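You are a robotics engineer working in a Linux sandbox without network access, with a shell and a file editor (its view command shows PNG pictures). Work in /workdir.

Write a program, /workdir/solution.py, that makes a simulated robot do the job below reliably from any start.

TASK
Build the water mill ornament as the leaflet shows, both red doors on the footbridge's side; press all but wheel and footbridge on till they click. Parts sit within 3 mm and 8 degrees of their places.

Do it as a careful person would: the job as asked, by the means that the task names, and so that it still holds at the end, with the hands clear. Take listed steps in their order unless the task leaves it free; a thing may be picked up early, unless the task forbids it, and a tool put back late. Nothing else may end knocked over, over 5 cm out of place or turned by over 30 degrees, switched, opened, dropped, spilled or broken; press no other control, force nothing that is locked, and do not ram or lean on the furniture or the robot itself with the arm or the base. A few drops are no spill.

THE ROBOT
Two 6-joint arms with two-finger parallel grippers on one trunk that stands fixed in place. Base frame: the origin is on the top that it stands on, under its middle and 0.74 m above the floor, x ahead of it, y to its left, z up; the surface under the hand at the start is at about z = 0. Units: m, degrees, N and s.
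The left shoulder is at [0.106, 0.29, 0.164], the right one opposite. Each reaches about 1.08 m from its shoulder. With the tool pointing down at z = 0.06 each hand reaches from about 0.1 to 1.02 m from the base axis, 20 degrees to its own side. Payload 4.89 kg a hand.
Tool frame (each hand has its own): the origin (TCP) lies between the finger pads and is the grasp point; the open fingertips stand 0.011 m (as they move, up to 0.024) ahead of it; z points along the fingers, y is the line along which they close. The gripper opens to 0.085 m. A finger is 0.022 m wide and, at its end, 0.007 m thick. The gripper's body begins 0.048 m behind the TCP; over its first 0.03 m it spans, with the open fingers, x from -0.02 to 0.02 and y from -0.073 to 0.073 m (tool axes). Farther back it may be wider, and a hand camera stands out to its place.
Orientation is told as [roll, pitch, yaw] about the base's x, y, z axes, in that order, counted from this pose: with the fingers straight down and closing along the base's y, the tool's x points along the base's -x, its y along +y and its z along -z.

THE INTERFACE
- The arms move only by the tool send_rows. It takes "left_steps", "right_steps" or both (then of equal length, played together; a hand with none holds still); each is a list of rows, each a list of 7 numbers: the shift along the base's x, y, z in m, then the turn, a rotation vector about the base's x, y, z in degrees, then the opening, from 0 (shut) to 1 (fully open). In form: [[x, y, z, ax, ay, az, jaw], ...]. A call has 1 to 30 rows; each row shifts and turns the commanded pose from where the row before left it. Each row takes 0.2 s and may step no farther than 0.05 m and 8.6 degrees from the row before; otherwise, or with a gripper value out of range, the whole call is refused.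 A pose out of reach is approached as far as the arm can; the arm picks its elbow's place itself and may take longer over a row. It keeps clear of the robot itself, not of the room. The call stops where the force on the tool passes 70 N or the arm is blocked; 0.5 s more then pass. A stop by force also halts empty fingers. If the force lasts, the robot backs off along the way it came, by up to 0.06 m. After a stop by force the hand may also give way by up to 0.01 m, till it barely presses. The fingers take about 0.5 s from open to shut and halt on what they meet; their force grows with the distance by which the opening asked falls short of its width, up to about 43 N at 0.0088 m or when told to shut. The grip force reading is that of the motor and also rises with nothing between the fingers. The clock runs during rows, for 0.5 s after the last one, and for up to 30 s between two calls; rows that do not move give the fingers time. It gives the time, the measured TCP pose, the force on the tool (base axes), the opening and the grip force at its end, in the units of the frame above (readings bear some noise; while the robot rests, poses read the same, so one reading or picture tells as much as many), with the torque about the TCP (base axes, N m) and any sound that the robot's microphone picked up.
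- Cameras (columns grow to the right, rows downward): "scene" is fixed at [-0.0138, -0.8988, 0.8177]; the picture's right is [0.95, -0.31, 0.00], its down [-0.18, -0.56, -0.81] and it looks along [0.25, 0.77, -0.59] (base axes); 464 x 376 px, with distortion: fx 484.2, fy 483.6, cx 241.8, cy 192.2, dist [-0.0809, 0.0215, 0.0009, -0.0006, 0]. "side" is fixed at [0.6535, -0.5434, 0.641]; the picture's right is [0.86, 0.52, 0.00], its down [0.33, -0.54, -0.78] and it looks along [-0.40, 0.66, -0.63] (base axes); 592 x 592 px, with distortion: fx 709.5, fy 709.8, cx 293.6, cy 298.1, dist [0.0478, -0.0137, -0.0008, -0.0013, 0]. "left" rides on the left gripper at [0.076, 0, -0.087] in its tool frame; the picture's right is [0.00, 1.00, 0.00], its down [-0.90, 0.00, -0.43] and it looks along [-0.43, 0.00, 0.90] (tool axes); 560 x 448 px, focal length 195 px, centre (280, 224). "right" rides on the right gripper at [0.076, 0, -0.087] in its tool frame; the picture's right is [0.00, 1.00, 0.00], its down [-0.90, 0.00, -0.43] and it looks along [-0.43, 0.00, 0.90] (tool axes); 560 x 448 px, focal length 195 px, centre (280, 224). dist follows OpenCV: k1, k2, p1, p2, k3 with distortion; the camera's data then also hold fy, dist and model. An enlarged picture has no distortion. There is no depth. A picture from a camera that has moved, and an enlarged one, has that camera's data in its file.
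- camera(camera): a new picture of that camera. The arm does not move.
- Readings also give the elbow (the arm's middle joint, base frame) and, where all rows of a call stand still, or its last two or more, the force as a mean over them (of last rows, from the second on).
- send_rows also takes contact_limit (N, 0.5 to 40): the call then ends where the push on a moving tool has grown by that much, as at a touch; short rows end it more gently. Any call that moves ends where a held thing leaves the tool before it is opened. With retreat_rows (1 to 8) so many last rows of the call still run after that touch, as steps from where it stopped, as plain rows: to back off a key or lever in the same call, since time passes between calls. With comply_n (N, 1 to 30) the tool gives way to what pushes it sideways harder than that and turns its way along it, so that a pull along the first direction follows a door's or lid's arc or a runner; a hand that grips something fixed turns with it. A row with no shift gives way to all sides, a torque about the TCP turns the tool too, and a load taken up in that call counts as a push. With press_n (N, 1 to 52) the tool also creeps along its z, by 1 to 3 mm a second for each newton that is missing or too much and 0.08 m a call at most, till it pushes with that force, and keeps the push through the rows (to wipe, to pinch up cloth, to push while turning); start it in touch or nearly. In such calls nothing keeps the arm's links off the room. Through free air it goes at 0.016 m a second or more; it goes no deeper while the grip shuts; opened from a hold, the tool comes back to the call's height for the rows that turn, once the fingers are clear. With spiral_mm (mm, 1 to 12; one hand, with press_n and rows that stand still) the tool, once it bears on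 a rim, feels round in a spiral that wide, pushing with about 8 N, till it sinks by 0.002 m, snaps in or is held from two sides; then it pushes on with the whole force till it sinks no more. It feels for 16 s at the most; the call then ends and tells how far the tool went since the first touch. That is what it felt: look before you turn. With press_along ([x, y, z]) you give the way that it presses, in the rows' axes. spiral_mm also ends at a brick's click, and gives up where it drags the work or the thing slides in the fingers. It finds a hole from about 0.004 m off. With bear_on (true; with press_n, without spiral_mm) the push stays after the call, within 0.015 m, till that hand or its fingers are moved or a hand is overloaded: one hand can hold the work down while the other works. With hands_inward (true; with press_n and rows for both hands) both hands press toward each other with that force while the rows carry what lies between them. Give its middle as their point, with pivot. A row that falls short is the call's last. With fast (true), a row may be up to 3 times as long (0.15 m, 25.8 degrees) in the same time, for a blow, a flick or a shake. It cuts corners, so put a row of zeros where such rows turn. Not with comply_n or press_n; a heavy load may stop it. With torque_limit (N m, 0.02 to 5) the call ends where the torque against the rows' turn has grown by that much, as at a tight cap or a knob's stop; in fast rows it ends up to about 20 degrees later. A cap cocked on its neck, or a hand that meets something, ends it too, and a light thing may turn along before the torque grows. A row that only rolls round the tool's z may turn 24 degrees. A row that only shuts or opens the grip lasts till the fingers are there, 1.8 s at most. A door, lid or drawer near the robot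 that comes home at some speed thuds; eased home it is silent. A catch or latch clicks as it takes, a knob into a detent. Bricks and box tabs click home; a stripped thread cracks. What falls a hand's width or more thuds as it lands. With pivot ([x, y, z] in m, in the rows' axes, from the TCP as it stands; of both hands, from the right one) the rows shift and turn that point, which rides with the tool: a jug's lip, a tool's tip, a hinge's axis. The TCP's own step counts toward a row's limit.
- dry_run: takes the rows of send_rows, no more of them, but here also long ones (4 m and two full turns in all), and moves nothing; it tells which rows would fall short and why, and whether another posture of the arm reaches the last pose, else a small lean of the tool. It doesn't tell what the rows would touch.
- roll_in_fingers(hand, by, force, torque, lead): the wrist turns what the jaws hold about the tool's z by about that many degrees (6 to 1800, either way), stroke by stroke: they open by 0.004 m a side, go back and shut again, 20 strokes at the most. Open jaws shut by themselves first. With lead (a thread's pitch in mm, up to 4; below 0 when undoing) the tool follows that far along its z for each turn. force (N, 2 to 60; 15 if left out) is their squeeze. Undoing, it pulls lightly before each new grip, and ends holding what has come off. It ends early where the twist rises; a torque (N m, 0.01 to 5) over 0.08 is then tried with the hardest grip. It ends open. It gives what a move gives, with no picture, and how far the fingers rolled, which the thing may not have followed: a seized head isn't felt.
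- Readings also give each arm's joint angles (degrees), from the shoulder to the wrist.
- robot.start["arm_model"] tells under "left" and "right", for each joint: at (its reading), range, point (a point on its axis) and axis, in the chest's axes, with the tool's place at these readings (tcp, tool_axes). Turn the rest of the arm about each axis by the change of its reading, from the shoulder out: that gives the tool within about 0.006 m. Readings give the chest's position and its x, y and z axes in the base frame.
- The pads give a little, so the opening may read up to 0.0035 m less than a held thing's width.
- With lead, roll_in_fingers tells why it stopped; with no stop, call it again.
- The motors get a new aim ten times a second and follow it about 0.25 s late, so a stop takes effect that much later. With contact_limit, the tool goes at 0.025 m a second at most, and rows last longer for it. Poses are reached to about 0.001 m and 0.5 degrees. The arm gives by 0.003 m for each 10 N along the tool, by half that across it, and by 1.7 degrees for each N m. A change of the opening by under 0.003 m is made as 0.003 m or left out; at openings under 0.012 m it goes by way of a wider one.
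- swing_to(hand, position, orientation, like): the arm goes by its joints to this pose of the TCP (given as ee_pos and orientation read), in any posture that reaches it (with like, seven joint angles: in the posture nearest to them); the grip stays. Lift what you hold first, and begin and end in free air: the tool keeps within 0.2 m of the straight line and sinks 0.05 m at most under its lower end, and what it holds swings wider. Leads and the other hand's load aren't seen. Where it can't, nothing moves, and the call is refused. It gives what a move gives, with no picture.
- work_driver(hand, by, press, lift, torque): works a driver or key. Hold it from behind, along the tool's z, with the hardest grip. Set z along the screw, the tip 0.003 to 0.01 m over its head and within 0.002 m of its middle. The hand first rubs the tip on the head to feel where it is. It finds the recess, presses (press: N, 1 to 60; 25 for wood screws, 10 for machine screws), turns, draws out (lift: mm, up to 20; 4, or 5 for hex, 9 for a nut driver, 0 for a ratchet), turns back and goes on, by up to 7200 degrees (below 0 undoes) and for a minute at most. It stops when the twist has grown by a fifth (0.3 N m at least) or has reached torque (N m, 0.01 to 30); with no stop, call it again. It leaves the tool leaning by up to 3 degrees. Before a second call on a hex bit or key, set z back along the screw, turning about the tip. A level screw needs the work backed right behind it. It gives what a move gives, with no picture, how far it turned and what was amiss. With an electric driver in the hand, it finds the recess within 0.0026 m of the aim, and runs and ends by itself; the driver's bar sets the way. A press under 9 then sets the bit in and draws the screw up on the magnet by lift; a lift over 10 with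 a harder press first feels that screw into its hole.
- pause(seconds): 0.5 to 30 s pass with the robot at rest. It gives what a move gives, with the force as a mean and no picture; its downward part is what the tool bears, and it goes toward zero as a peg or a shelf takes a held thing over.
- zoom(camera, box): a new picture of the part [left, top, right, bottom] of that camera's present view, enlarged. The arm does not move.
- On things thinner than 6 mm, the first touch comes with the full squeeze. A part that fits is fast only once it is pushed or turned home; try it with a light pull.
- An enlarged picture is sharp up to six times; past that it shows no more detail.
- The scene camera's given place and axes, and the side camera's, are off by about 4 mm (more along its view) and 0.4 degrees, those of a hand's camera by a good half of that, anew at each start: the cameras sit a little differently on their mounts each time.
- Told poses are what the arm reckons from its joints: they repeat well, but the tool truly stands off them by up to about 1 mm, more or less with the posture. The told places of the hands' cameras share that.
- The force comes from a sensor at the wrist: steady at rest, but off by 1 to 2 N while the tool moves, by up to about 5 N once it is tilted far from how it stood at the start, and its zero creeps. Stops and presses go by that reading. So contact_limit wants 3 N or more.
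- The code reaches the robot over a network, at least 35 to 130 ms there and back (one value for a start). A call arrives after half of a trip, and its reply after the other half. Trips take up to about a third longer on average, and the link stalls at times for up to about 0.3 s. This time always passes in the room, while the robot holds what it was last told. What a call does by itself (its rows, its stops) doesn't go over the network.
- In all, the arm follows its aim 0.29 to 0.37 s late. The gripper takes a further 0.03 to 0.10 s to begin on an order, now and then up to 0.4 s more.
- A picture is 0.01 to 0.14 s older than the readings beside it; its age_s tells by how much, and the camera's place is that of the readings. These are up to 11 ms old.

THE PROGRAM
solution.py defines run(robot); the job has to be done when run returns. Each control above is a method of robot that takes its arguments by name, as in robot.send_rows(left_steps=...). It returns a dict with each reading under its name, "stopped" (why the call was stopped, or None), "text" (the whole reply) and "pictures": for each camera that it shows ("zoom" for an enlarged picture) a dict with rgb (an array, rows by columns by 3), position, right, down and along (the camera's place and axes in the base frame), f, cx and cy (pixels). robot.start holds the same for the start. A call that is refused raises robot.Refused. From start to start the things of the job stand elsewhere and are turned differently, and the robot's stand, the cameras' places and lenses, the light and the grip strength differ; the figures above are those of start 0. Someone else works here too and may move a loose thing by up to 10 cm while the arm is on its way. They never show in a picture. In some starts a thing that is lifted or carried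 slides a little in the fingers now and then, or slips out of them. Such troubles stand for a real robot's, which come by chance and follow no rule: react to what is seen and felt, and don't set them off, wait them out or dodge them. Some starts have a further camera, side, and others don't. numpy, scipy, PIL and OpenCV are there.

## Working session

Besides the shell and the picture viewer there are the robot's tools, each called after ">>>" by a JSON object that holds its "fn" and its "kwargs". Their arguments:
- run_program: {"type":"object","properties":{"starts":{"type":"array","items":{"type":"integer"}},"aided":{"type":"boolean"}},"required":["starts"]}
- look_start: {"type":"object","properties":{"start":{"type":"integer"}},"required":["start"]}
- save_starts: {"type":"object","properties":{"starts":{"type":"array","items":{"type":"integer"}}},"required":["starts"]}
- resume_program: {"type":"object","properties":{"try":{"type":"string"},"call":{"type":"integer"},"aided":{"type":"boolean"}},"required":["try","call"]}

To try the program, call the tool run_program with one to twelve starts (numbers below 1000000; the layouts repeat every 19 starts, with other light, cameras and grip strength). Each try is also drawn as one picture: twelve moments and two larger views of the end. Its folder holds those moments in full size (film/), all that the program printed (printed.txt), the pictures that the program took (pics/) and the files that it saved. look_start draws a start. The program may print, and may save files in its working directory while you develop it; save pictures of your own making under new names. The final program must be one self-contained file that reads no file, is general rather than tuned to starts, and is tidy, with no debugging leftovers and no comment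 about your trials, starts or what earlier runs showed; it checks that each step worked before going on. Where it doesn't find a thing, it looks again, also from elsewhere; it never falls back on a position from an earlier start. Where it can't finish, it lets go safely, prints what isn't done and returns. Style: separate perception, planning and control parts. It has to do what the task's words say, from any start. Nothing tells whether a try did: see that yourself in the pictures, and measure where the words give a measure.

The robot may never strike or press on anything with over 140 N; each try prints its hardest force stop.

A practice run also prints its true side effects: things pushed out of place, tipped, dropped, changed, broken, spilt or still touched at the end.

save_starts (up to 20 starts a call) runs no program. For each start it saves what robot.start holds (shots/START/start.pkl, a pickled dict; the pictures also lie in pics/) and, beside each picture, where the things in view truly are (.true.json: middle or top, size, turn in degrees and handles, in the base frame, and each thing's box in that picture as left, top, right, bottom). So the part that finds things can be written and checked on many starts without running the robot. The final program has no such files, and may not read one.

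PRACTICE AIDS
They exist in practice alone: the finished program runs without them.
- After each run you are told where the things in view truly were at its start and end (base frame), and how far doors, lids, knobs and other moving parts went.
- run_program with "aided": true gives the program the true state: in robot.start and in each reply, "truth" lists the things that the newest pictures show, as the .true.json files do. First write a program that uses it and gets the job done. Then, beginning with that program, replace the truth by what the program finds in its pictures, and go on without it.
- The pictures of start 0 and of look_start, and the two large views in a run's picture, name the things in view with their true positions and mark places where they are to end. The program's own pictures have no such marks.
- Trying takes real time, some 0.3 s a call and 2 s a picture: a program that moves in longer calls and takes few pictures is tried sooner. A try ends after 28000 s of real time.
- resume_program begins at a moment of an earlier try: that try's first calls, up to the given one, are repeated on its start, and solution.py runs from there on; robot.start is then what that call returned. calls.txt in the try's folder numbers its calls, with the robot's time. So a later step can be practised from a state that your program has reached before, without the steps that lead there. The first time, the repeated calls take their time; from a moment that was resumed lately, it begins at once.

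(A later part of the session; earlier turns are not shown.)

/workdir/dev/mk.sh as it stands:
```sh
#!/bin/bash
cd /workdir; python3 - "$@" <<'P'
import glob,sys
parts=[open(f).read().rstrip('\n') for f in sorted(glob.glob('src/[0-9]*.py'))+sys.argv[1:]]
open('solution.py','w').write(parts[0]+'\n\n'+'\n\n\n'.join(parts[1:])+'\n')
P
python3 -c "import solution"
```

```bash
cd /workdir && cat src/80_hands.py src/85_job.py
```

```text
# ---------------------------------------------------------------------------
# Control: handling
# ---------------------------------------------------------------------------

ENTERED = 2.8 * MM
PRESS_TO_ENTER, PRESS_TO_CLICK = (5, 6, 6, 7, 7, 9, 12, 16), (8, 12, 16, 21, 27, 35, 45, 52)  # N


class Hands:
    """Takes parts up, sets them down, puts them on their pegs and presses them home."""

    def __init__(self, eyes):
        self.eyes, self.mover, self.planner, self.scene = eyes, eyes.mover, eyes.planner, eyes.scene
        self.misfits = collections.Counter()

    @property
    def arm(self):
        return self.mover.arm

    def carry_out(self, move):
        if isinstance(move, Shove):
            return self.shove(move.part, move.tool, move.shift)
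        self.grasp(move.part, move.grip)
        if move.part is BASE:
            self.slide_base(move.goal)
        elif move.goal.gap(self.scene.seat(move.part))[0] < MM:
            self.insert(self.scene.poses[BASE].inverse() @ move.goal)
        else:
            self.set_down(move.goal)

    def grasp(self, part, grip):
        self.arm.set_opening(grip.width + 2 * grip.gap)
        self.mover.travel((grip.start @ grip.tool).backed(STANDOFF))
        self.eyes.check_surroundings()
        pose = self.eyes.pinpoint(part, grip.start)
        tool = pose @ grip.tool
        self.arm.move(tool.backed(STANDOFF))
        if self.arm.feel_to(tool.backed(0.012)) or self.arm.feel_to(tool, step=0.002):
            self.arm.move(self.arm.pose.backed(0.7 * MM))
        if self.arm.pose.gap(tool)[0] < 3.5 * MM:
            self.arm.set_opening(0)
            self.mover.load = Load(part, grip, as_gripped(grip, self.arm.pose.inverse() @ pose))
        self.scene.forget(part)
        if not self.holds():
            self.mover.note_mishap(tool)
            self.let_go(grip)
            raise Setback(f"the {part.name} was not caught")

    def holds(self):
        load = self.mover.load
        return load is not None and -5 <= self.arm.opening_mm - load.grip.width <= 2

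    def let_go(self, grip):
        """Eases the grip off by stages, so that the part gets no jolt, and draws back."""
        self.mover.load = None
        for slack in (-5.6, -2.5, 0.6, 2 * grip.gap):
            self.arm.set_opening(grip.width + slack)
        self.withdraw()

    def withdraw(self):
        self.mover.reach(self.arm.pose.backed(STANDOFF))

    def hover(self, goal):
        """Brings the load over a pose and checks how it sits in the hand."""
        self.arm.move(self.arm.pose.shifted(0.02 * EZ), self.planner.lift_off(self.arm.pose, self.mover.load), step=0.005)
        self.mover.travel((goal @ self.mover.load.held.inverse()).shifted(HOVER * EZ))
        if not self.holds():
            raise Setback(f"the {self.mover.load.part.name} slipped from the fingers")
        self.eyes.check_surroundings()
        self.eyes.check_load()

    def lower(self, tool, above):
        """Lowers the load by feel, from that far right above a pose of the tool."""
        self.arm.move(tool.shifted(HOVER * EZ))
        if not self.arm.feel_to(tool.shifted(above * EZ)):
            self.arm.trim(tool.shifted(above * EZ))
            self.arm.feel_to(tool.shifted(-3 * MM * EZ), step=0.001, limit=3.5)

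    def set_down(self, goal):
        self.hover(goal)
        part, grip, held = self.mover.load
        self.lower(goal @ held.inverse(), 4 * MM)
        self.scene.place(part, goal)
        self.let_go(grip)

    def insert(self, seat):
        """Puts the load on its seat (given in the base's frame) with as little force as it takes."""
        self.hover(self.scene.poses[BASE] @ seat)
        base = self.eyes.pinpoint(BASE, self.scene.lying_flat(self.scene.poses[BASE]))
        self.scene.place(BASE, base)
        part, grip, held = self.mover.load
        tool = base @ seat @ held.inverse()
        if not (self.planner.has_room(part, grip, tool) and self.enter(part, tool)):
            self.misfits[part] += 1
            self.mover.note_mishap(tool)
            raise Setback(f"the {part.name} does not go onto its seat")
        self.scene.place(part, base @ seat)
        self.let_go(grip)

    def enter(self, part, tool):
        """Works the load onto its peg, feeling round for it if it has missed twice. Returns whether it is on."""
        clicks, level = self.mover.rig.clicks, tool.p[2] + ENTERED
        self.lower(tool, (part.lead + 2.5) * MM)
        if part.slim:  # it may have slid in the fingers unseen
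            level = max(tool.p[2] + (part.lead - 2.5) * MM, self.arm.pose.p[2] - (part.lead - 3) * MM)
        entered = lambda: self.arm.pose.p[2] < level or self.mover.rig.clicks > clicks
        if self.arm.pose.p[2] < tool.p[2] + (part.lead + 4) * MM:
            self.arm.press(PRESS_TO_ENTER, entered)
            if self.misfits[part] > 1:
                self.arm.press([8], entered, spiral_mm=2.5)
        return entered()

    def approach(self, part, tool, opening_mm):
        """Brings the fingertips just short of a pose at a part. Returns that pose, put right by a close look."""
        pose = self.scene.poses[part]
        self.arm.set_opening(opening_mm)
        self.mover.travel(tool.backed(STANDOFF))
        tool = tool.shifted(self.eyes.pinpoint(part, pose).p - pose.p)
        self.arm.move(tool.backed(STANDOFF))
        self.mover.reach(tool.backed(6 * MM))
        return tool

    def shove(self, part, tool, shift):
        self.mover.note_mishap(tool)
        tool = self.approach(part, tool, 0)
        self.scene.forget(part)
        self.arm.feel_to(tool, step=0.002)
        self.arm.feel_to(self.arm.pose.shifted(shift), step=0.003)
        self.withdraw()
        self.eyes.survey()

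    def press_home(self, part, wanted):
        """Presses a seated part with the fingertips until that many joints hold. Returns whether it has clicked itself."""
        rig, push, before = self.mover.rig, part.push, self.mover.rig.clicks
        if part not in MILL_PARTS:  # no other joint lies under it
            wanted = before + 1
        self.eyes.use(self.planner.pressing_pose(part)[0])
        tool = self.approach(part, self.planner.pressing_pose(part)[1], push.opening)
        if self.arm.feel_to(tool.shifted(-4 * MM * EZ), step=0.001):
            met = self.arm.pose.p
            slipped = lambda: met[2] - self.arm.pose.p[2] > 5 * MM or np.linalg.norm(met - self.arm.pose.p) > 8 * MM
            self.arm.press([force for force in PRESS_TO_CLICK if force <= push.force], lambda: rig.clicks >= wanted or slipped())
        if push.release:
            self.arm.set_opening(push.release)
        self.withdraw()
        if rig.clicks < wanted:
            self.mover.note_mishap(tool)
        return rig.clicks >= wanted

    def reseat(self, part):
        """Lifts a seated part a little and sets it back; a joint under it that has popped open can then click again."""
        self.eyes.use(self.planner.hold_on(part).hand)
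        grip = self.planner.hold_on(part).grip
        self.grasp(part, grip)
        self.scene.place(part, grip.start)
        self.lift_and_shift([self.arm.pose], limit=4)

    def slide_base(self, goal):
        held = self.mover.load.held
        self.lift_and_shift([pose @ held.inverse() for pose in level_way(self.arm.pose @ held, goal)], limit=12)

    def lift_and_shift(self, way, limit):
        """Takes the load, barely lifted, along these tool poses as far as it goes freely, and leaves it there."""
        grip, arrived = self.mover.load.grip, False
        try:
            self.arm.feel_to(way[0].shifted(4 * MM * EZ), step=0.001, limit=limit)
            arrived = not any(self.arm.feel_to(tool.shifted(4 * MM * EZ), limit=limit) for tool in way[1:])
        finally:
            if not arrived:
                self.mover.note_mishap(way[0])
            self.arm.feel_to(Pose((*self.arm.pose.p[:2], way[-1].p[2] - 2 * MM), self.arm.pose.R), step=0.001, limit=limit)
            self.let_go(grip)

    def empty(self):
        """Frees the hand after a setback."""
        if self.holds() and not self.scene.knows_all_but(self.mover.load.part):
            self.eyes.survey()
        if self.holds():
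            self.eyes.check_load()
            self.set_down(self.planner.way_down(self.mover.load))
        self.mover.load = None

    def give_up(self):
        """Lowers whatever is still held until it rests, and lets go of it."""
        if self.holds():
            self.arm.feel_to(Pose((*self.arm.pose.p[:2], 0.0), self.arm.pose.R))
            self.let_go(self.mover.load.grip)
# ---------------------------------------------------------------------------
# The job
# ---------------------------------------------------------------------------

MOVES_PER_STEP, SETBACKS_PER_STEP = 8, 10


class Builder:
    """Works through the leaflet's steps in their order."""

    def __init__(self, robot):
        self.scene = Scene()
        self.planner = Planner(self.scene)
        self.mover = Mover(robot, self.planner)
        self.eyes = Eyes(self.mover)
        self.hands = Hands(self.eyes)

    @property
    def left_to_do(self):
        return [part for part in STEPS if part not in self.scene.built]

    @property
    def has_open_joint(self):
        return self.mover.rig.clicks < len(self.scene.clicked)

    def build(self):
        setbacks = collections.Counter()
        while max(setbacks.values(), default=0) < SETBACKS_PER_STEP:
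            try:
                if self.take_step():
                    return
            except Setback as setback:
                print(f"Setback: {setback}.")
                setbacks[len(self.scene.built)] += 1
                self.scene.exact.clear()

    def take_step(self):
        """Looks round and does the next thing. Returns whether the ornament is finished."""
        if self.scene.board is None:
            self.eyes.first_look()
        self.hands.empty()
        self.eyes.survey()
        if BASE not in self.scene.exact:
            self.eyes.inspect(BASE)
        if not self.left_to_do:
            return self.check_all()
        if self.planner.base_is_borne(self.scene.poses[BASE], 5 * MM):
            self.scene.place(BASE, self.scene.lying_flat(self.scene.poses[BASE]), exact=True)
            self.build_in(self.left_to_do[0])
        else:
            self.make_move(self.planner.base_move)
        return False

    def make_move(self, plan):
        """Plans until the part to be moved is known exactly and the right hand is at work, then moves it."""
        for _ in range(MOVES_PER_STEP):
            move = plan()
            if move.part not in self.scene.exact:
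                self.eyes.inspect(move.part)
            elif move.hand != self.planner.hand:
                self.eyes.use(move.hand)
            else:
                return self.hands.carry_out(move)
        raise Setback("the plan does not settle")

    def build_in(self, part):
        if self.has_open_joint:
            self.scene.clicked.discard(part)
        for _ in range(MOVES_PER_STEP):
            if part not in self.scene.clicked:
                if not self.is_seated(part):
                    self.make_move(lambda: self.planner.next_move(part))
                    continue
                if part.push:
                    self.click_in(part)
            self.scene.built.append(part)
            print(f"The {part.name} is on.")
            return
        raise Setback(f"the {part.name} is still not in its place")

    def click_in(self, part):
        """Presses until the part has clicked, and so has any joint that popped open meanwhile."""
        rig, holding = self.mover.rig, [other for other in STEPS if other in self.scene.clicked or other is part]
        top = [other for other in holding if other in MILL_PARTS][-1:]
        likely, unlikely = dict.fromkeys([part] + top), [other for other in holding[::-1] if other not in MILL_PARTS + [part]]
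        sound = set()
        for lift_first, suspects in ((False, likely), (True, likely), (False, unlikely)):
            for suspect in suspects:
                if rig.clicks < len(holding) and suspect not in sound and (suspect is part or rig.pops):
                    if lift_first:
                        self.hands.reseat(suspect)
                    if self.hands.press_home(suspect, len(holding)):
                        sound.add(suspect)
        if rig.clicks < len(holding):
            raise Setback(f"the {part.name} did not click")
        self.scene.clicked.add(part)

    def is_seated(self, part):
        """Looks at the part, and at the base too if the part seems just off its seat."""
        self.eyes.inspect(part)
        if not self.scene.is_seated(part) and self.scene.misfit(part)[0] < 0.01:
            self.eyes.inspect(BASE)
        return self.scene.is_seated(part)

    def check_all(self):
        """The parts that do not click could have been jogged since they were put on, and a joint could have popped."""
        for part in [part for part in STEPS if not part.push]:
            self.scene.built.remove(part)
            self.build_in(part)
        if self.has_open_joint:
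            self.click_in(MILL_PARTS[-1])
        return True

    def finish(self):
        try:
            self.hands.give_up()
            if self.scene.board is not None:
                self.mover.travel(PARKED[self.planner.hand])
        except Setback as setback:
            print(f"Could not clear the hand: {setback}.")
        names = ", ".join([part.name for part in self.left_to_do] + ["a joint that popped open"] * self.has_open_joint)
        print(f"Not done: {names}." if names else "The water mill is built.")


def run(robot):
    builder = Builder(robot)
    try:
        builder.build()
    finally:
        builder.finish()
```

```bash
cd /workdir && bash dev/mk.sh dev/log.py; rm -f log.txt; wc -l solution.py; tail -n 8 solution.py
```

```text
2497 solution.py
def _watchdog():
    _log('WATCHDOG',' < '.join(f.name for f in traceback.extract_stack(sys._current_frames()[threading.main_thread().ident])[::-1][:10]))
    import ctypes; ctypes.pythonapi.PyThreadState_SetAsyncExc(ctypes.c_ulong(threading.main_thread().ident),ctypes.py_object(RuntimeError))
_logged_run=run
def run(robot):
    t=threading.Timer(4200,_watchdog); t.daemon=True; t.start()
    try: _logged_run(robot)
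    finally: t.cancel()
```

>>> {"fn": "run_program", "kwargs": {"starts": [200,201,202,203,204,205,206,207,208,209]}}

```text
start 200: the program ran to its end; ended at 1410 s after 616 calls; force stops 0; side effects: none; picture: runs/044_start200/film.png
truly, at the start (base frame, m): ornament rock base middle [0.164, -0.011, 0.037], turned 82.0 degrees; mill wheel middle [0.25, -0.2, 0.047], turned -90.0 degrees; footbridge middle [0.319, -0.062, 0.019], turned 163.0 degrees; air stone middle [0.429, -0.088, 0.016], turned 102.0 degrees; stone mill storey middle [0.349, 0.28, 0.032], turned 156.0 degrees; timbered mill storey middle [0.284, 0.208, 0.029], turned 92.0 degrees; mill roof middle [0.434, 0.109, 0.03], turned -63.0 degrees; chimney pot middle [0.423, 0.038, 0.016], turned 127.0 degrees; green plastic plant middle [0.462, -0.151, 0.014], turned 32.0 degrees; red plastic plant middle [0.449, -0.031, 0.015], turned 16.0 degrees; water mill leaflet middle [0.59, -0.016, 0.133], turned -89.0 degrees; orange towel middle [0.389, 0.469, 0.022], its own corners [[0.479, 0.48, 0.003], [0.396, 0.569, 0.003], [0.305, 0.58, 0.022], [0.308, 0.341, 0.005]], 30% lying open; blue project board middle [0.32, 0.0, 0.005], turned -90.0 degrees; wooden wheel rest middle [0.25, -0.2, 0.031], turned -90.0 degrees
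truly, at the end (base frame, m): ornament rock base middle [0.228, -0.011, 0.038], turned 83.0 degrees; mill wheel middle [0.213, 0.022, 0.061], turned -97.0 degrees; footbridge middle [0.361, -0.04, 0.019], turned 150.0 degrees; air stone middle [0.214, 0.064, 0.038], turned 72.0 degrees; stone mill storey middle [0.205, -0.039, 0.05], turned 83.0 degrees; timbered mill storey middle [0.205, -0.04, 0.088], turned 83.0 degrees; mill roof middle [0.434, 0.109, 0.03], turned -63.0 degrees; chimney pot middle [0.423, 0.038, 0.016], turned 127.0 degrees; green plastic plant middle [0.462, -0.151, 0.014], turned 32.0 degrees; red plastic plant middle [0.449, -0.031, 0.015], turned 16.0 degrees
The air stone is on.
The wheel is on.
Setback: the stone storey does not go onto its seat.
Setback: the stone storey does not go onto its seat.
The stone storey is on.
Setback: the timbered storey is not as it seemed.
Setback: the timbered storey is not as it seemed.
Setback: the timbered storey is no longer where it was.
Setback: the timbered storey is not as it seemed.
Setback: the timbered storey is not as it seemed.
Setback: the timbered storey is not as it seemed.
Setback: the timbered storey is not as it seemed.
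Setback: the timbered storey is not as it seemed.
Setback: the timbered storey is not as it seemed.
Setback: the timbered storey is not as it seemed.
Not done: timbered storey, roof, chimney pot, footbridge, green plant, red plant.

start 201: the program ran to its end; ended at 1474 s after 689 calls; force stops 0; side effects: none; picture: runs/044_start201/film.png
truly, at the start (base frame, m): ornament rock base middle [0.294, 0.121, 0.038], turned 2.0 degrees; mill wheel middle [0.25, -0.15, 0.047], turned -90.0 degrees; footbridge middle [0.438, -0.132, 0.019], turned -77.0 degrees; air stone middle [0.456, -0.074, 0.016], turned 113.0 degrees; stone mill storey middle [0.201, 0.235, 0.032], turned -173.0 degrees; timbered mill storey middle [0.301, 0.257, 0.029], turned -90.0 degrees; mill roof middle [0.411, 0.266, 0.03], turned -29.0 degrees; chimney pot middle [0.38, 0.012, 0.016], turned 162.0 degrees; green plastic plant middle [0.451, 0.021, 0.013], turned -62.0 degrees; red plastic plant middle [0.375, -0.082, 0.015], turned 20.0 degrees; water mill leaflet middle [0.585, 0.05, 0.133], turned -90.0 degrees; orange towel middle [0.389, 0.519, 0.022], its own corners [[0.479, 0.53, 0.003], [0.396, 0.619, 0.003], [0.305, 0.63, 0.022], [0.308, 0.391, 0.005]], 30% lying open; blue project board middle [0.32, 0.05, 0.005], turned -90.0 degrees; wooden wheel rest middle [0.25, -0.15, 0.031], turned -90.0 degrees
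truly, at the end (base frame, m): ornament rock base middle [0.294, 0.121, 0.038], turned 2.0 degrees; mill wheel middle [0.324, 0.141, 0.061], turned -178.0 degrees; footbridge middle [0.33, 0.081, 0.037], turned 2.0 degrees; air stone middle [0.366, 0.147, 0.038], turned -43.0 degrees; stone mill storey middle [0.263, 0.139, 0.05], turned 2.0 degrees; timbered mill storey middle [0.263, 0.139, 0.087], turned 1.0 degrees; mill roof middle [0.263, 0.139, 0.122], turned 2.0 degrees; chimney pot middle [0.247, 0.139, 0.147], turned 48.0 degrees; green plastic plant middle [0.194, 0.121, 0.066], turned 4.0 degrees; red plastic plant middle [0.397, 0.109, 0.066], turned -168.0 degrees
The air stone is on.
The wheel is on.
The stone storey is on.
The timbered storey is on.
The roof is on.
The chimney pot is on.
The footbridge is on.
The green plant is on.
The red plant is on.
The wheel is on.
The footbridge is on.
The water mill is built.

start 202: the program crashed; ended at 2871 s after 1030 calls; force stops 0; side effects: none; picture: runs/044_start202/film.png
truly, at the start (base frame, m): ornament rock base middle [0.212, 0.03, 0.038], turned -93.0 degrees; mill wheel middle [0.181, -0.168, 0.047], turned -93.0 degrees; footbridge middle [0.375, -0.001, 0.019], turned -64.0 degrees; air stone middle [0.3, 0.013, 0.016], turned 90.0 degrees; stone mill storey middle [0.116, 0.239, 0.029], turned 21.0 degrees; timbered mill storey middle [0.307, 0.241, 0.029], turned -9.0 degrees; mill roof middle [0.365, 0.142, 0.03], turned 6.0 degrees; chimney pot middle [0.249, 0.198, 0.016], turned -133.0 degrees; green plastic plant middle [0.376, -0.071, 0.015], turned -128.0 degrees; red plastic plant middle [0.332, -0.18, 0.015], turned -7.0 degrees; water mill leaflet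 middle [0.535, 0.05, 0.133], turned -90.0 degrees; orange towel middle [0.339, 0.519, 0.022], its own corners [[0.429, 0.53, 0.003], [0.346, 0.619, 0.003], [0.255, 0.63, 0.022], [0.258, 0.391, 0.005]], 30% lying open; blue project board middle [0.262, 0.028, 0.005], turned -93.0 degrees
truly, at the end (base frame, m): ornament rock base middle [0.212, 0.03, 0.038], turned -93.0 degrees; mill wheel middle [0.231, -0.002, 0.061], turned -93.0 degrees; footbridge middle [0.375, -0.001, 0.019], turned -64.0 degrees; air stone middle [0.232, -0.045, 0.038], turned -79.0 degrees; stone mill storey middle [0.174, 0.253, 0.032], turned -60.0 degrees; timbered mill storey middle [0.307, 0.241, 0.029], turned -9.0 degrees; mill roof middle [0.365, 0.142, 0.03], turned 6.0 degrees; chimney pot middle [0.294, 0.111, 0.016], turned 73.0 degrees; green plastic plant middle [0.376, -0.071, 0.015], turned -128.0 degrees; red plastic plant middle [0.332, -0.18, 0.015], turned -7.0 degrees
 = runpy.run_path("solution.py")["run"](Robot())
  File "solution.py", line 2496, in run
    try: _logged_run(robot)
         ~~~~~~~~~~~^^^^^^^
  File "solution.py", line 2487, in run
    try: _run(robot)
         ~~~~^^^^^^^
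  File "solution.py", line 2406, in run
    builder.build()
    ~~~~~~~~~~~~~^^
  File "solution.py", line 2308, in build
    if self.take_step():
       ~~~~~~~~~~~~~~^^
  File "solution.py", line 2327, in take_step
    self.build_in(self.left_to_do[0])
    ~~~~~~~~~~~~~^^^^^^^^^^^^^^^^^^^^
  File "solution.py", line 2350, in build_in
    self.make_move(lambda: self.planner.next_move(part))
    ~~~~~~~~~~~~~~^^^^^^^^^^^^^^^^^^^^^^^^^^^^^^^^^^^^^^
  File "solution.py", line 2341, in make_move
    return self.hands.carry_out(move)
           ~~~~~~~~~~~~~~~~~~~~^^^^^^
  File "solution.py", line 2460, in g
    t0=time.process_time(); r=f(self,*a,**k); self._dt=time.process_time()-t0
                              ~^^^^^^^^^^^^^
  File "solution.py", line 2118, in carry_out
    self.set_down(move.goal)
    ~~~~~~~~~~~~~^^^^^^^^^^^
  File "solution.py", line 2169, in set_down
    self.hover(goal)
    ~~~~~~~~~~^^^^^^
  File "solution.py", line 2154, in hover
    self.arm.move(self.arm.pose.shifted(0.02 * EZ), self.planner.lift_off(self.arm.pose, self.mover.load), step=0.005)
    ~~~~~~~~~~~~~^^^^^^^^^^^^^^^^^^^^^^^^^^^^^^^^^^^^^^^^^^^^^^^^^^^^^^^^^^^^^^^^^^^^^^^^^^^^^^^^^^^^^^^^^^^^^^^^^^^^^
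  File "solution.py", line 1851, in move
    stopped = self.follow(goals, step, 7.5)
  File "solution.py", line 1847, in follow
    return self.play(steps + [STILL], **options)
           ~~~~~~~~~^^^^^^^^^^^^^^^^^^^^^^^^^^^^
  File "solution.py", line 1837, in play
    stopped = self.rig.call("send_rows", **{f"{self.hand}_steps": rows[start:start + 30]}, **options)["stopped"]
              ~~~~~~~~~~~~~^^^^^^^^^^^^^^^^^^^^^^^^^^^^^^^^^^^^^^^^^^^^^^^^^^^^^^^^^^^^^^^^^^^^^^^^^^
  File "solution.py", line 2460, in g
    t0=time.process_time(); r=f(self,*a,**k); self._dt=time.process_time()-t0
                              ~^^^^^^^^^^^^^
  File "solution.py", line 1806, in call
    reply = getattr(self.robot, control)(**arguments)
           ~~~~~~~~~~~~^^
    nap()
    ~~~^^
       ~~~~~~~~~~~~~^^^^^^^^^^^^^^^^^^^^
RuntimeError

start 203: the program ran to its end; ended at 1542 s after 728 calls; force stops 0; side effects: none; picture: runs/044_start203/film.png
truly, at the start (base frame, m): ornament rock base middle [0.279, -0.025, 0.038], turned 175.0 degrees; mill wheel middle [0.293, -0.178, 0.047], turned -91.0 degrees; footbridge middle [0.392, -0.185, 0.019], turned -91.0 degrees; air stone middle [0.501, -0.001, 0.016], turned 110.0 degrees; stone mill storey middle [0.287, 0.303, 0.032], turned -152.0 degrees; timbered mill storey middle [0.488, 0.21, 0.029], turned -161.0 degrees; mill roof middle [0.393, 0.213, 0.03], turned 13.0 degrees; chimney pot middle [0.491, -0.203, 0.016], turned -122.0 degrees; green plastic plant middle [0.397, 0.097, 0.015], turned -41.0 degrees; red plastic plant middle [0.484, 0.054, 0.015], turned -6.0 degrees; water mill leaflet middle [0.648, 0.007, 0.133], turned -90.0 degrees; blue project board middle [0.366, 0.02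, 0.005], turned -91.0 degrees; orange towel middle [0.439, 0.469, 0.022], its own corners [[0.529, 0.48, 0.003], [0.446, 0.569, 0.003], [0.355, 0.58, 0.022], [0.358, 0.341, 0.005]], 30% lying open; wooden wheel rest middle [0.293, -0.178, 0.031], turned -91.0 degrees
truly, at the end (base frame, m): ornament rock base middle [0.33, -0.025, 0.038], turned 155.0 degrees; mill wheel middle [0.293, -0.03, 0.061], turned -25.0 degrees; footbridge middle [0.316, 0.026, 0.037], turned -25.0 degrees; air stone middle [0.254, -0.016, 0.038], turned -96.0 degrees; stone mill storey middle [0.35, -0.056, 0.05], turned 155.0 degrees; timbered mill storey middle [0.35, -0.056, 0.087], turned 155.0 degrees; mill roof middle [0.35, -0.056, 0.122], turned 155.0 degrees; chimney pot middle [0.364, -0.063, 0.147], turned 79.0 degrees; green plastic plant middle [0.42, -0.071, 0.066], turned -22.0 degrees; red plastic plant middle [0.243, 0.031, 0.066], turned -27.0 degrees
The air stone is on.
The wheel is on.
The stone storey is on.
The timbered storey is on.
The roof is on.
The chimney pot is on.
The footbridge is on.
The green plant is on.
The red plant is on.
The wheel is on.
The footbridge is on.
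The water mill is built.

start 204: the program ran to its end; ended at 1506 s after 752 calls; force stops 0; side effects: none; picture: runs/044_start204/film.png
truly, at the start (base frame, m): ornament rock base middle [0.206, -0.039, 0.038], turned -88.0 degrees; mill wheel middle [0.191, -0.238, 0.047], turned -88.0 degrees; footbridge middle [0.268, -0.238, 0.019], turned -169.0 degrees; air stone middle [0.363, -0.053, 0.016], turned 146.0 degrees; stone mill storey middle [0.342, 0.189, 0.032], turned -92.0 degrees; timbered mill storey middle [0.324, -0.005, 0.029], turned 10.0 degrees; mill roof middle [0.332, 0.081, 0.03], turned -88.0 degrees; chimney pot middle [0.434, -0.1, 0.007], turned 9.0 degrees; green plastic plant middle [0.312, -0.097, 0.015], turned -72.0 degrees; red plastic plant middle [0.39, -0.221, 0.015], turned -154.0 degrees; water mill leaflet middle [0.548, -0.022, 0.133], turned -90.0 degrees; orange towel middle [0.339, 0.419, 0.022], its own corners [[0.429, 0.431, 0.003], [0.346, 0.52, 0.003], [0.254, 0.53, 0.022], [0.258, 0.291, 0.005]], 30% lying open
truly, at the end (base frame, m): ornament rock base middle [0.206, -0.038, 0.038], turned -88.0 degrees; mill wheel middle [0.227, -0.068, 0.061], turned -88.0 degrees; footbridge middle [0.166, -0.074, 0.037], turned -88.0 degrees; air stone middle [0.231, -0.111, 0.038], turned -102.0 degrees; stone mill storey middle [0.224, -0.007, 0.05], turned -88.0 degrees; timbered mill storey middle [0.224, -0.007, 0.087], turned -88.0 degrees; mill roof middle [0.224, -0.007, 0.122], turned -89.0 degrees; chimney pot middle [0.224, 0.009, 0.147], turned 92.0 degrees; green plastic plant middle [0.206, 0.062, 0.066], turned -92.0 degrees; red plastic plant middle [0.194, -0.141, 0.066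], turned 85.0 degrees
Setback: the right hand did not get there: stopped in row 8 (right hand): the held thing left the tool; the commanded pose is now the measured one.
The air stone is on.
The wheel is on.
The stone storey is on.
The timbered storey is on.
The roof is on.
The chimney pot is on.
The footbridge is on.
The green plant is on.
The red plant is on.
The wheel is on.
The footbridge is on.
The water mill is built.

start 205: the program ran to its end; ended at 1764 s after 846 calls; force stops 0; side effects: none; picture: runs/044_start205/film.png
truly, at the start (base frame, m): ornament rock base middle [0.276, 0.027, 0.038], turned 178.0 degrees; mill wheel middle [0.294, -0.134, 0.047], turned -92.0 degrees; footbridge middle [0.475, -0.158, 0.019], turned 4.0 degrees; air stone middle [0.364, -0.14, 0.016], turned -107.0 degrees; stone mill storey middle [0.295, 0.245, 0.032], turned 9.0 degrees; timbered mill storey middle [0.431, 0.258, 0.029], turned 116.0 degrees; mill roof middle [0.397, 0.167, 0.03], turned -147.0 degrees; chimney pot middle [0.534, 0.218, 0.007], turned -1.0 degrees; green plastic plant middle [0.5, -0.064, 0.012], turned -122.0 degrees; red plastic plant middle [0.484, 0.033, 0.015], turned -17.0 degrees; water mill leaflet middle [0.639, 0.039, 0.133], turned -90.0 degrees; orange towel middle [0.439, 0.519, 0.022], its own corners [[0.529, 0.53, 0.003], [0.446, 0.619, 0.003], [0.355, 0.63, 0.022], [0.358, 0.391, 0.005]], 30% lying open; wooden wheel rest middle [0.294, -0.134, 0.031], turned -92.0 degrees; blue project board middle [0.37, 0.064, 0.005], turned -92.0 degrees
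truly, at the end (base frame, m): ornament rock base middle [0.316, 0.026, 0.038], turned 138.0 degrees; mill wheel middle [0.28, 0.032, 0.061], turned -42.0 degrees; footbridge middle [0.318, 0.079, 0.037], turned -42.0 degrees; air stone middle [0.246, 0.057, 0.038], turned -45.0 degrees; stone mill storey middle [0.326, -0.009, 0.05], turned 138.0 degrees; timbered mill storey middle [0.326, -0.009, 0.087], turned 137.0 degrees; mill roof middle [0.326, -0.009, 0.122], turned 136.0 degrees; chimney pot middle [0.338, -0.02, 0.147], turned -165.0 degrees; green plastic plant middle [0.389, -0.044, 0.066], turned -35.0 degrees; red plastic plant middle [0.249, 0.105, 0.066], turned -38.0 degrees
The air stone is on.
The wheel is on.
Setback: the stone storey was not caught.
The stone storey is on.
The timbered storey is on.
The roof is on.
The chimney pot is on.
Setback: the footbridge is not as it seemed.
The footbridge is on.
The green plant is on.
The red plant is on.
The wheel is on.
The footbridge is on.
The water mill is built.

start 206: the program ran to its end; ended at 1615 s after 804 calls; force stops 0; side effects: none; picture: runs/044_start206/film.png
truly, at the start (base frame, m): ornament rock base middle [0.216, -0.036, 0.038], turned -104.0 degrees; mill wheel middle [0.291, -0.258, 0.047], turned -90.0 degrees; footbridge middle [0.368, -0.239, 0.019], turned 126.0 degrees; air stone middle [0.412, -0.122, 0.016], turned 147.0 degrees; stone mill storey middle [0.303, 0.175, 0.032], turned -180.0 degrees; timbered mill storey middle [0.369, 0.142, 0.029], turned -90.0 degrees; mill roof middle [0.451, 0.036, 0.03], turned 51.0 degrees; chimney pot middle [0.421, 0.134, 0.016], turned 93.0 degrees; green plastic plant middle [0.4, -0.182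, 0.015], turned 14.0 degrees; red plastic plant middle [0.489, -0.134, 0.012], turned -106.0 degrees; water mill leaflet middle [0.625, -0.057, 0.133], turned -90.0 degrees; wooden wheel rest middle [0.291, -0.258, 0.031], turned -90.0 degrees; orange towel middle [0.439, 0.419, 0.022], its own corners [[0.529, 0.431, 0.003], [0.446, 0.52, 0.003], [0.354, 0.53, 0.022], [0.358, 0.291, 0.005]], 30% lying open; blue project board middle [0.36, -0.058, 0.005], turned -90.0 degrees
truly, at the end (base frame, m): ornament rock base middle [0.245, -0.037, 0.038], turned -84.0 degrees; mill wheel middle [0.269, -0.065, 0.061], turned -84.0 degrees; footbridge middle [0.209, -0.074, 0.037], turned 95.0 degrees; air stone middle [0.276, -0.107, 0.038], turned -90.0 degrees; stone mill storey middle [0.262, -0.004, 0.05], turned -85.0 degrees; timbered mill storey middle [0.262, -0.004, 0.087], turned -85.0 degrees; mill roof middle [0.262, -0.004, 0.122], turned -85.0 degrees; chimney pot middle [0.26, 0.012, 0.147], turned -67.0 degrees; green plastic plant middle [0.239, 0.065, 0.066], turned 102.0 degrees; red plastic plant middle [0.241, -0.141, 0.066], turned -78.0 degrees
The air stone is on.
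The wheel is on.
The stone storey is on.
The timbered storey is on.
The roof is on.
The chimney pot is on.
The footbridge is on.
The green plant is on.
Setback: the red plant was not caught.
The red plant is on.
The wheel is on.
The footbridge is on.
The water mill is built.

start 207: the program ran to its end; ended at 1764 s after 869 calls; force stops 0; side effects: none; picture: runs/044_start207/film.png
truly, at the start (base frame, m): ornament rock base middle [0.257, 0.069, 0.038], turned 175.0 degrees; mill wheel middle [0.286, -0.134, 0.047], turned -91.0 degrees; footbridge middle [0.49, -0.028, 0.019], turned 99.0 degrees; air stone middle [0.426, 0.082, 0.016], turned -158.0 degrees; stone mill storey middle [0.286, 0.318, 0.032], turned -177.0 degrees; timbered mill storey middle [0.364, 0.22, 0.029], turned 101.0 degrees; mill roof middle [0.459, 0.254, 0.03], turned -88.0 degrees; chimney pot middle [0.47, 0.141, 0.016], turned -110.0 degrees; green plastic plant middle [0.392, -0.141, 0.015], turned 36.0 degrees; red plastic plant middle [0.474, 0.082, 0.015], turned -148.0 degrees; water mill leaflet middle [0.629, 0.092, 0.133], turned -91.0 degrees; orange towel middle [0.439, 0.519, 0.022], its own corners [[0.529, 0.53, 0.003], [0.446, 0.619, 0.003], [0.355, 0.63, 0.022], [0.358, 0.391, 0.005]], 30% lying open; blue project board middle [0.359, 0.065, 0.005], turned -91.0 degrees; wooden wheel rest middle [0.286, -0.134, 0.031], turned -91.0 degrees
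truly, at the end (base frame, m): ornament rock base middle [0.259, 0.067, 0.038], turned 87.0 degrees; mill wheel middle [0.241, 0.098, 0.061], turned -93.0 degrees; footbridge middle [0.301, 0.099, 0.037], turned 87.0 degrees; air stone middle [0.239, 0.141, 0.038], turned -76.0 degrees; stone mill storey middle [0.238, 0.037, 0.05], turned 87.0 degrees; timbered mill storey middle [0.238, 0.037, 0.087], turned 88.0 degrees; mill roof middle [0.238, 0.037, 0.122], turned 87.0 degrees; chimney pot middle [0.237, 0.021, 0.147], turned -92.0 degrees; green plastic plant middle [0.25, -0.034, 0.066], turned 94.0 degrees; red plastic plant middle [0.278, 0.168, 0.066], turned -85.0 degrees
The air stone is on.
The wheel is on.
The stone storey is on.
The timbered storey is on.
The roof is on.
Setback: the chimney pot was not caught.
The chimney pot is on.
The footbridge is on.
Setback: the right hand did not get there: stopped in row 13 (right hand): the held thing left the tool; the commanded pose is now the measured one.
The green plant is on.
Setback: the left hand did not get there: stopped in row 8 (left hand): the held thing left the tool; the commanded pose is now the measured one.
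The red plant is on.
The wheel is on.
The footbridge is on.
The water mill is built.

start 208: the program ran to its end; ended at 1955 s after 953 calls; force stops 0; side effects: none; picture: runs/044_start208/film.png
truly, at the start (base frame, m): ornament rock base middle [0.22, -0.001, 0.038], turned -90.0 degrees; mill wheel middle [0.2, -0.2, 0.047], turned -90.0 degrees; footbridge middle [0.312, -0.216, 0.019], turned 2.0 degrees; air stone middle [0.317, -0.141, 0.016], turned 142.0 degrees; stone mill storey middle [0.164, 0.229, 0.032], turned -59.0 degrees; timbered mill storey middle [0.317, 0.204, 0.029], turned -62.0 degrees; mill roof middle [0.397, 0.109, 0.03], turned 3.0 degrees; chimney pot middle [0.393, -0.066, 0.016], turned -113.0 degrees; green plastic plant middle [0.357, 0.013, 0.015], turned 92.0 degrees; red plastic plant middle [0.398, -0.155, 0.015], turned 79.0 degrees; water mill leaflet middle [0.548, 0.013, 0.133], turned -91.0 degrees; orange towel middle [0.339, 0.469, 0.022], its own corners [[0.429, 0.48, 0.003], [0.346, 0.569, 0.003], [0.255, 0.58, 0.022], [0.258, 0.341, 0.005]], 30% lying open
truly, at the end (base frame, m): ornament rock base middle [0.221, -0.001, 0.038], turned -90.0 degrees; mill wheel middle [0.24, -0.032, 0.061], turned -90.0 degrees; footbridge middle [0.18, -0.034, 0.037], turned 90.0 degrees; air stone middle [0.244, -0.074, 0.038], turned 173.0 degrees; stone mill storey middle [0.24, 0.03, 0.05], turned -90.0 degrees; timbered mill storey middle [0.24, 0.03, 0.087], turned -90.0 degrees; mill roof middle [0.24, 0.03, 0.122], turned -90.0 degrees; chimney pot middle [0.24, 0.046, 0.147], turned -69.0 degrees; green plastic plant middle [0.224, 0.101, 0.066], turned 96.0 degrees; red plastic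 plant middle [0.206, -0.104, 0.066], turned -85.0 degrees
Setback: the air stone was not caught.
The air stone is on.
The wheel is on.
The stone storey is on.
The timbered storey is on.
The roof is on.
Setback: the left hand did not get there: stopped in row 18 (left hand): the arm was blocked; the commanded pose is now the measured one.
The chimney pot is on.
The footbridge is on.
The green plant is on.
The red plant is on.
The wheel is on.
The footbridge is on.
The water mill is built.

start 209: the program ran to its end; ended at 1339 s after 698 calls; force stops 0; side effects: none; picture: runs/044_start209/film.png
truly, at the start (base frame, m): ornament rock base middle [0.259, 0.044, 0.038], turned -149.0 degrees; mill wheel middle [0.308, -0.163, 0.047], turned -88.0 degrees; footbridge middle [0.5, -0.123, 0.019], turned -127.0 degrees; air stone middle [0.398, -0.126, 0.016], turned 107.0 degrees; stone mill storey middle [0.362, 0.324, 0.032], turned 99.0 degrees; timbered mill storey middle [0.442, 0.252, 0.029], turned 26.0 degrees; mill roof middle [0.446, 0.157, 0.03], turned -88.0 degrees; chimney pot middle [0.437, -0.062, 0.016], turned 138.0 degrees; green plastic plant middle [0.445, -0.025, 0.015], turned 51.0 degrees; red plastic plant middle [0.499, 0.082, 0.015], turned -37.0 degrees; water mill leaflet middle [0.635, 0.049, 0.133], turned -88.0 degrees; blue project board middle [0.37, 0.039, 0.005], turned -88.0 degrees; orange towel middle [0.439, 0.519, 0.022], its own corners [[0.529, 0.53, 0.003], [0.446, 0.619, 0.003], [0.355, 0.63, 0.022], [0.358, 0.391, 0.005]], 30% lying open; wooden wheel rest middle [0.308, -0.163, 0.031], turned -88.0 degrees
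truly, at the end (base frame, m): ornament rock base middle [0.257, 0.043, 0.038], turned -79.0 degrees; mill wheel middle [0.283, 0.015, 0.061], turned -79.0 degrees; footbridge middle [0.224, 0.001, 0.037], turned -78.0 degrees; air stone middle [0.295, -0.025, 0.038], turned -69.0 degrees; stone mill storey middle [0.27, 0.077, 0.05], turned -79.0 degrees; timbered mill storey middle [0.27, 0.077, 0.087], turned -79.0 degrees; mill roof middle [0.27, 0.077, 0.122], turned -79.0 degrees; chimney pot middle [0.267, 0.092, 0.147], turned 81.0 degrees; green plastic plant middle [0.241, 0.143, 0.066], turned 106.0 degrees; red plastic plant middle [0.263, -0.062, 0.066], turned -78.0 degrees
The air stone is on.
The wheel is on.
The stone storey is on.
The timbered storey is on.
The roof is on.
The chimney pot is on.
The footbridge is on.
The green plant is on.
The red plant is on.
The wheel is on.
The footbridge is on.
The water mill is built.
```

```bash
cd /workdir && grep -v "feel False\|revise  \|trim" runs/044_start200/log.txt | cut -c1-200 | sed -n '1,200p' | tail -n 110
```

```text
214/453    seated True d[0.4 -0.2 0.2|0.5 -0.3 0.3]
214/453    seated True d[0.4 -0.2 0.2|0.5 -0.3 0.3]
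219/457 #30 revise wheel rest:moved [235.3 -201.1 8.3|0.8 0.1 89.6]  0.7s
223/464 #31 identify base n2 [227.2 -9.7 9.0|-0.0 -0.0 82.9] sure=True d[0.7 -0.4 -0.0|0.0 -0.0 0.1] sh0.35 ag0.68  1.7s
228/482 #32 identify stone storey n2 [348.5 280.3 9.0|-0.0 0.0 156.2] sure=True d[0.0 1.2 -0.2|0.1 -0.2 90.0] sh0.37 ag0.78  5.3s
228/482    plan 8.4s
245/530 #34 mount_from_base d[3.0 -0.9 -2.2|0.0 0.0 0.1] [226.2 -9.6 9.0|-0.0 -0.1 82.6] True 1.1s
245/530 MOVE stone storey left cost 1.4 lean 0/0 w50 gap5.0 tip [0. 0. 7.] to [204.3 -39.0 26.9|-0.0 -0.1 82.6]
251/546 #36 pinpoint stone storey d[0.1 -0.7 -0.0|-0.0 0.0 -0.3] sh0.54 ag0.62  0.1s
255/556    shut 0.0499 37.6 F [0.1 0.  0.3]
261/570 #37 place_in_hand stone storey d[-0.1 -1.1 -17.0|-3.7 0.8 -0.0] sh0.51 ag0.66  0.3s
262/570 #38 pinpoint base d[-0.1 0.1 0.0|0.0 0.0 0.2] sh0.38 ag0.73  0.1s
265/577    feel True off [ 0.22 -0.16 11.18] F [-0.1  0.8  1.4] 0.001
274/591    press (5, 6, 6, 7, 7, 9, 12, 16)  n8 d[0.1 0.2 -0.3|0.3 0.1 -0.1] F [-0.1 -0.8  2.7]
274/591 SETBACK the stone storey does not go onto its seat @ insert < carry_out < g < make_move < build_in
275/591 #39 place_in_hand stone storey d[0.1 -0.2 -6.2|-0.9 -0.1 -0.1] sh0.54 ag0.66  0.2s
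280/603 #40 place_in_hand stone storey d[0.0 0.0 0.0|0.0 0.0 0.0] sh0.41 ag0.66  0.1s
284/611    feel True off [0.22 0.01 3.61] F [-0.2 -0.3  1.3] 0.001
298/636 #43 identify base n2 [226.2 -9.3 9.0|-0.0 -0.1 82.6] sure=True d[0.1 0.3 -0.0|0.1 -0.0 -0.2] sh0.33 ag0.72  1.6s
302/644 #44 identify stone storey n2 [400.3 219.9 9.0|-0.0 -0.0 156.2] sure=True d[-0.1 -0.4 -0.0|0.0 0.0 0.1] sh0.33 ag0.85  1.4s
302/644 MOVE stone storey left cost 1.4 lean 0/0 w50 gap5.0 tip [0. 0. 7.] to [204.2 -38.7 27.0|0.0 0.0 82.6]
307/655 #45 pinpoint stone storey d[-0.1 0.1 0.0|-0.0 0.0 -0.0] sh0.61 ag0.91  0.1s
311/665    shut 0.0499 38.0 F [ 0.4 -0.6  0.1]
317/679 #46 place_in_hand stone storey d[0.0 0.0 0.0|0.0 0.0 0.0] sh0.44 ag0.35  0.3s
318/679 #47 pinpoint base d[-0.4 -0.1 0.0|0.0 0.0 -0.3] sh0.42 ag0.58  0.2s
322/687    feel True off [ 0.43 -0.37  8.99] F [ 0.  -0.2  1.4] 0.001
331/702    press (5, 6, 6, 7, 7, 9, 12, 16)  n8 d[0.0 0.2 -0.1|0.4 0.2 -0.0] F [ 0.6 -1.   0.7]
331/702 SETBACK the stone storey does not go onto its seat @ insert < carry_out < g < make_move < build_in
332/702 #48 place_in_hand stone storey d[-0.1 0.1 -4.3|-0.1 -0.1 -0.1] sh0.53 ag0.28  0.3s
337/714 #49 place_in_hand stone storey d[0.0 0.0 0.0|0.0 0.0 0.0] sh0.53 ag0.88  0.2s
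344/725    feel True off [ 0.15 -0.04  3.44] F [-0.3 -0.5  0.9] 0.001
358/747 #52 identify base n2 [226.1 -9.5 9.0|0.0 -0.1 82.7] sure=True d[0.3 -0.1 0.0|0.1 -0.0 0.4] sh0.40 ag0.73  1.5s
362/755 #53 identify stone storey n2 [401.2 220.0 9.0|-0.1 -0.0 156.5] sure=True d[0.5 -0.1 -0.0|0.0 -0.0 0.3] sh0.37 ag0.86  1.4s
362/755    plan 26.8s
362/755 MOVE stone storey left cost 2.5 lean 0/0 w50 gap5.0 tip [  0.  -28.   15.5] to [204.2 -38.9 27.0|0.0 0.0 82.7]
367/790 #54 pinpoint stone storey d[0.3 -0.2 0.0|-0.0 0.0 -0.2] sh0.53 ag0.86  0.1s
371/800    shut 0.0499 37.1 F [ 0.1 -0.4  0.3]
377/814 #55 place_in_hand stone storey d[0.0 0.0 0.0|0.0 0.0 0.0] sh0.25 ag0.58  0.3s
378/814 #56 pinpoint base d[-0.2 -0.0 -0.0|-0.0 0.0 0.1] sh0.34 ag0.61  0.2s
383/825    feel True off [ 0.27 -0.1   4.54] F [ 0.3 -1.   1.4] 0.001
392/841 #57 identify stone storey n2 [203.8 -38.8 28.5|0.0 -0.2 82.5] sure=True d[-0.2 0.2 1.5|0.2 0.0 -0.3] sh0.19 ag0.56  1.8s
392/841    seated True d[-0.2 0.2 1.5|0.2 0.0 -0.3]
392/841    seated True d[-0.2 0.2 1.5|0.2 0.0 -0.3]
392/841 PRESS stone storey 2 1 misfit [1.57 0.33]
393/845    shut 0.0 30.6 F [-0.8 -0.4  0.4]
395/848 #58 pinpoint stone storey d[0.1 -0.3 -0.0|-0.0 0.0 -0.1] sh0.62 ag0.64  0.1s
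399/858    feel True off [-0.15 -0.71  2.68] F [ 0.  -0.9  1.1] 0.001
405/868    ! ['heard: snap']
406/869    press [8, 12, 16, 21, 27, 35, 45, 52]  n6 d[-0.6 1.1 -1.1|0.1 0.1 -0.0] F [ 0.2 -0.8  3.2]
416/884 #61 identify base n2 [226.1 -9.8 9.0|0.0 -0.1 82.6] sure=True d[0.2 -0.2 -0.0|0.1 0.0 -0.2] sh0.39 ag0.69  1.4s
420/892 #62 identify timbered storey n2 [283.9 208.3 9.0|-0.0 -0.0 91.4] sure=True d[0.5 1.6 0.9|-0.2 -1.5 -90.6] sh0.46 ag0.72  1.5s
420/892 MOVE timbered storey left cost 1.5 lean 0/0 w50 gap5.0 tip [0. 2. 8.] to [204.2 -39.2 67.0|0.0 0.0 82.6]
425/902 #63 pinpoint timbered storey d[-0.3 -0.4 0.0|-0.0 0.0 0.0] sh0.65 ag0.77  0.1s
429/911    shut 0.0499 37.9 F [ 0.  -0.7  0.4]
434/921 #64 place_in_hand timbered storey d[-0.8 0.0 -2.3|0.2 0.5 -0.1] sh0.64 ag-0.30  0.2s
435/921 #65 pinpoint base d[0.2 -0.0 0.0|0.0 0.0 -0.2] sh0.41 ag0.57  0.2s
442/933    feel True off [ 0.31 -0.27  4.83] F [ 0.3 -0.7  1.4] 0.001
451/950 #66 identify timbered storey n2 [205.0 -39.6 68.8|-0.2 -0.1 82.5] sure=False d[0.7 -0.4 1.8|0.0 -0.2 0.0] sh0.52 ag-0.43  1.6s
453/954 #67 identify timbered storey n3 None sure=False None   5.8s
453/954 SETBACK the timbered storey is not as it seemed @ inspect < is_seated < build_in < take_step < build
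458/963 #69 revise timbered storey:[198.2 -107.5 55.4|101.6 -19.3 168.4]  8.6s
462/978 #70 identify base n2 [226.3 -9.8 9.0|0.0 -0.1 82.6] sure=True d[-0.0 -0.0 0.0|0.0 -0.0 0.1] sh0.43 ag0.63  1.3s
466/984 #71 identify timbered storey n2 [196.4 -97.0 47.4|1.7 62.4 84.3] sure=False d[-1.9 10.5 -7.9|11.2 -111.6 -15.8] sh0.20 ag0.43  5.2s
468/993 #72 identify timbered storey n3 None sure=False None   6.2s
468/993 SETBACK the timbered storey is not as it seemed @ inspect < is_seated < build_in < take_step < build
473/1003 #74 revise timbered storey:None  9.0s
478/1016 #76 revise timbered storey:[259.8 -78.5 44.6|-90.8 -22.8 82.9]  9.7s
482/1032 #77 identify base n2 [226.4 -9.5 8.6|-0.1 -0.5 82.7] sure=True d[0.1 0.4 -0.4|0.5 -0.2 0.1] sh0.37 ag0.67  1.3s
486/1038 #78 identify timbered storey n2 [262.8 -70.2 70.8|94.9 12.8 -97.9] sure=True d[3.1 8.3 26.2|168.0 -24.7 7.9] sh0.12 ag0.57  6.4s
486/1038    plan 21.4s
486/1038 MOVE timbered storey left cost 1.4 lean 14/0 w50 gap5.0 tip [  0. -16.  17.] to [378.6 -179.8 34.1|90.0 0.0 -90.0]
491/1077 #79 pinpoint timbered storey None   0.1s
491/1077 SETBACK the timbered storey is no longer where it was @ pinpoint < grasp < carry_out < g < make_move
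496/1084 #81 revise timbered storey:[258.4 63.4 45.7|74.6 78.1 -106.8]  9.4s
500/1100 #82 identify base n2 [226.4 -9.7 9.0|0.0 -0.1 82.7] sure=True d[0.1 0.1 0.0|0.1 0.0 0.0] sh0.33 ag0.58  1.4s
504/1107 #83 identify timbered storey n2 None sure=False None   4.7s
504/1107 SETBACK the timbered storey is not as it seemed @ inspect < is_seated < build_in < take_step < build
509/1115 #85 revise timbered storey:[209.1 -79.6 66.1|103.4 -64.1 -29.3]  9.3s
513/1131 #86 identify base n2 [225.9 -9.7 9.4|0.1 -0.4 82.5] sure=True d[-0.5 0.0 0.4|0.4 0.0 -0.2] sh0.38 ag0.64  2.1s
517/1139 #87 identify timbered storey n2 [218.2 -116.4 51.2|117.5 54.4 -164.7] sure=False d[9.1 -36.8 -14.9|133.1 -36.0 -74.5] sh0.15 ag0.54  6.4s
519/1148 #88 identify timbered storey n3 [200.2 -97.7 47.6|31.5 67.1 116.6] sure=False d[-9.0 -18.2 -18.6|-159.7 21.9 55.5] sh0.11 ag0.58  8.0s
521/1159 #89 identify timbered storey n4 None sure=False None   9.1s
521/1159 SETBACK the timbered storey is not as it seemed @ inspect < is_seated < build_in < take_step < build
526/1171 #91 revise timbered storey:None  10.2s
531/1185 #93 revise timbered storey:[260.2 -74.8 43.6|90.1 23.9 -97.1]  9.4s
535/1200 #94 identify base n2 [226.1 -9.8 8.8|-0.0 -0.3 82.6] sure=True d[0.2 0.1 -0.2|0.3 -0.1 0.1] sh0.36 ag0.67  1.3s
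539/1208 #95 identify timbered storey n2 None sure=False None   4.4s
539/1208 SETBACK the timbered storey is not as it seemed @ inspect < is_seated < build_in < take_step < build
544/1217 #97 revise timbered storey:None  8.7s
549/1229 #99 revise timbered storey:[247.1 -5.2 63.5|130.8 12.3 86.3]  8.7s
553/1244 #100 identify base n2 [226.3 -9.9 9.0|-0.0 -0.4 82.6] sure=True d[0.2 0.1 -0.0|0.4 -0.1 0.1] sh0.28 ag0.58  1.2s
557/1252 #101 identify timbered storey n2 None sure=False None   4.3s
557/1252 SETBACK the timbered storey is not as it seemed @ inspect < is_seated < build_in < take_step < build
562/1259 #103 revise timbered storey:[269.7 -44.2 57.6|154.8 -79.6 -165.5]  9.2s
566/1275 #104 identify base n2 [226.3 -9.8 9.3|-0.0 -0.3 82.6] sure=True d[0.1 0.3 0.3|0.3 -0.1 -0.1] sh0.33 ag0.64  1.4s
570/1281 #105 identify timbered storey n2 None sure=False None   4.7s
570/1281 SETBACK the timbered storey is not as it seemed @ inspect < is_seated < build_in < take_step < build
575/1289 #107 revise timbered storey:None  9.3s
580/1302 #109 revise timbered storey:None  9.4s
585/1315 #111 revise timbered storey:[532.9 -565.3 43.8|-167.8 -49.5 73.5]  9.6s
589/1332 #112 identify base n2 [226.3 -9.7 9.1|-0.1 -0.4 82.7] sure=True d[0.0 0.3 0.1|0.4 -0.1 0.1] sh0.41 ag0.65  1.5s
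589/1332 SETBACK the timbered storey is not as it seemed @ inspect < is_seated < build_in < take_step < build
594/1336 #114 revise timbered storey:None  10.6s
599/1350 #116 revise timbered storey:None  10.6s
604/1365 #118 revise timbered storey:None  9.2s
606/1379 #119 revise timbered storey:[165.7 -40.3 25.9|-152.9 -87.3 146.3]  4.6s
610/1390 #120 identify base n2 [226.6 -10.0 9.0|-0.0 -0.0 82.5] sure=True d[0.3 -0.1 0.0|0.0 -0.0 -0.2] sh0.35 ag0.56  1.3s
615/1402 #121 identify timbered storey n2 None sure=False None   3.4s
615/1402 SETBACK the timbered storey is not as it seemed @ inspect < is_seated < build_in < take_step < build
616/1410 END cpu 391
```

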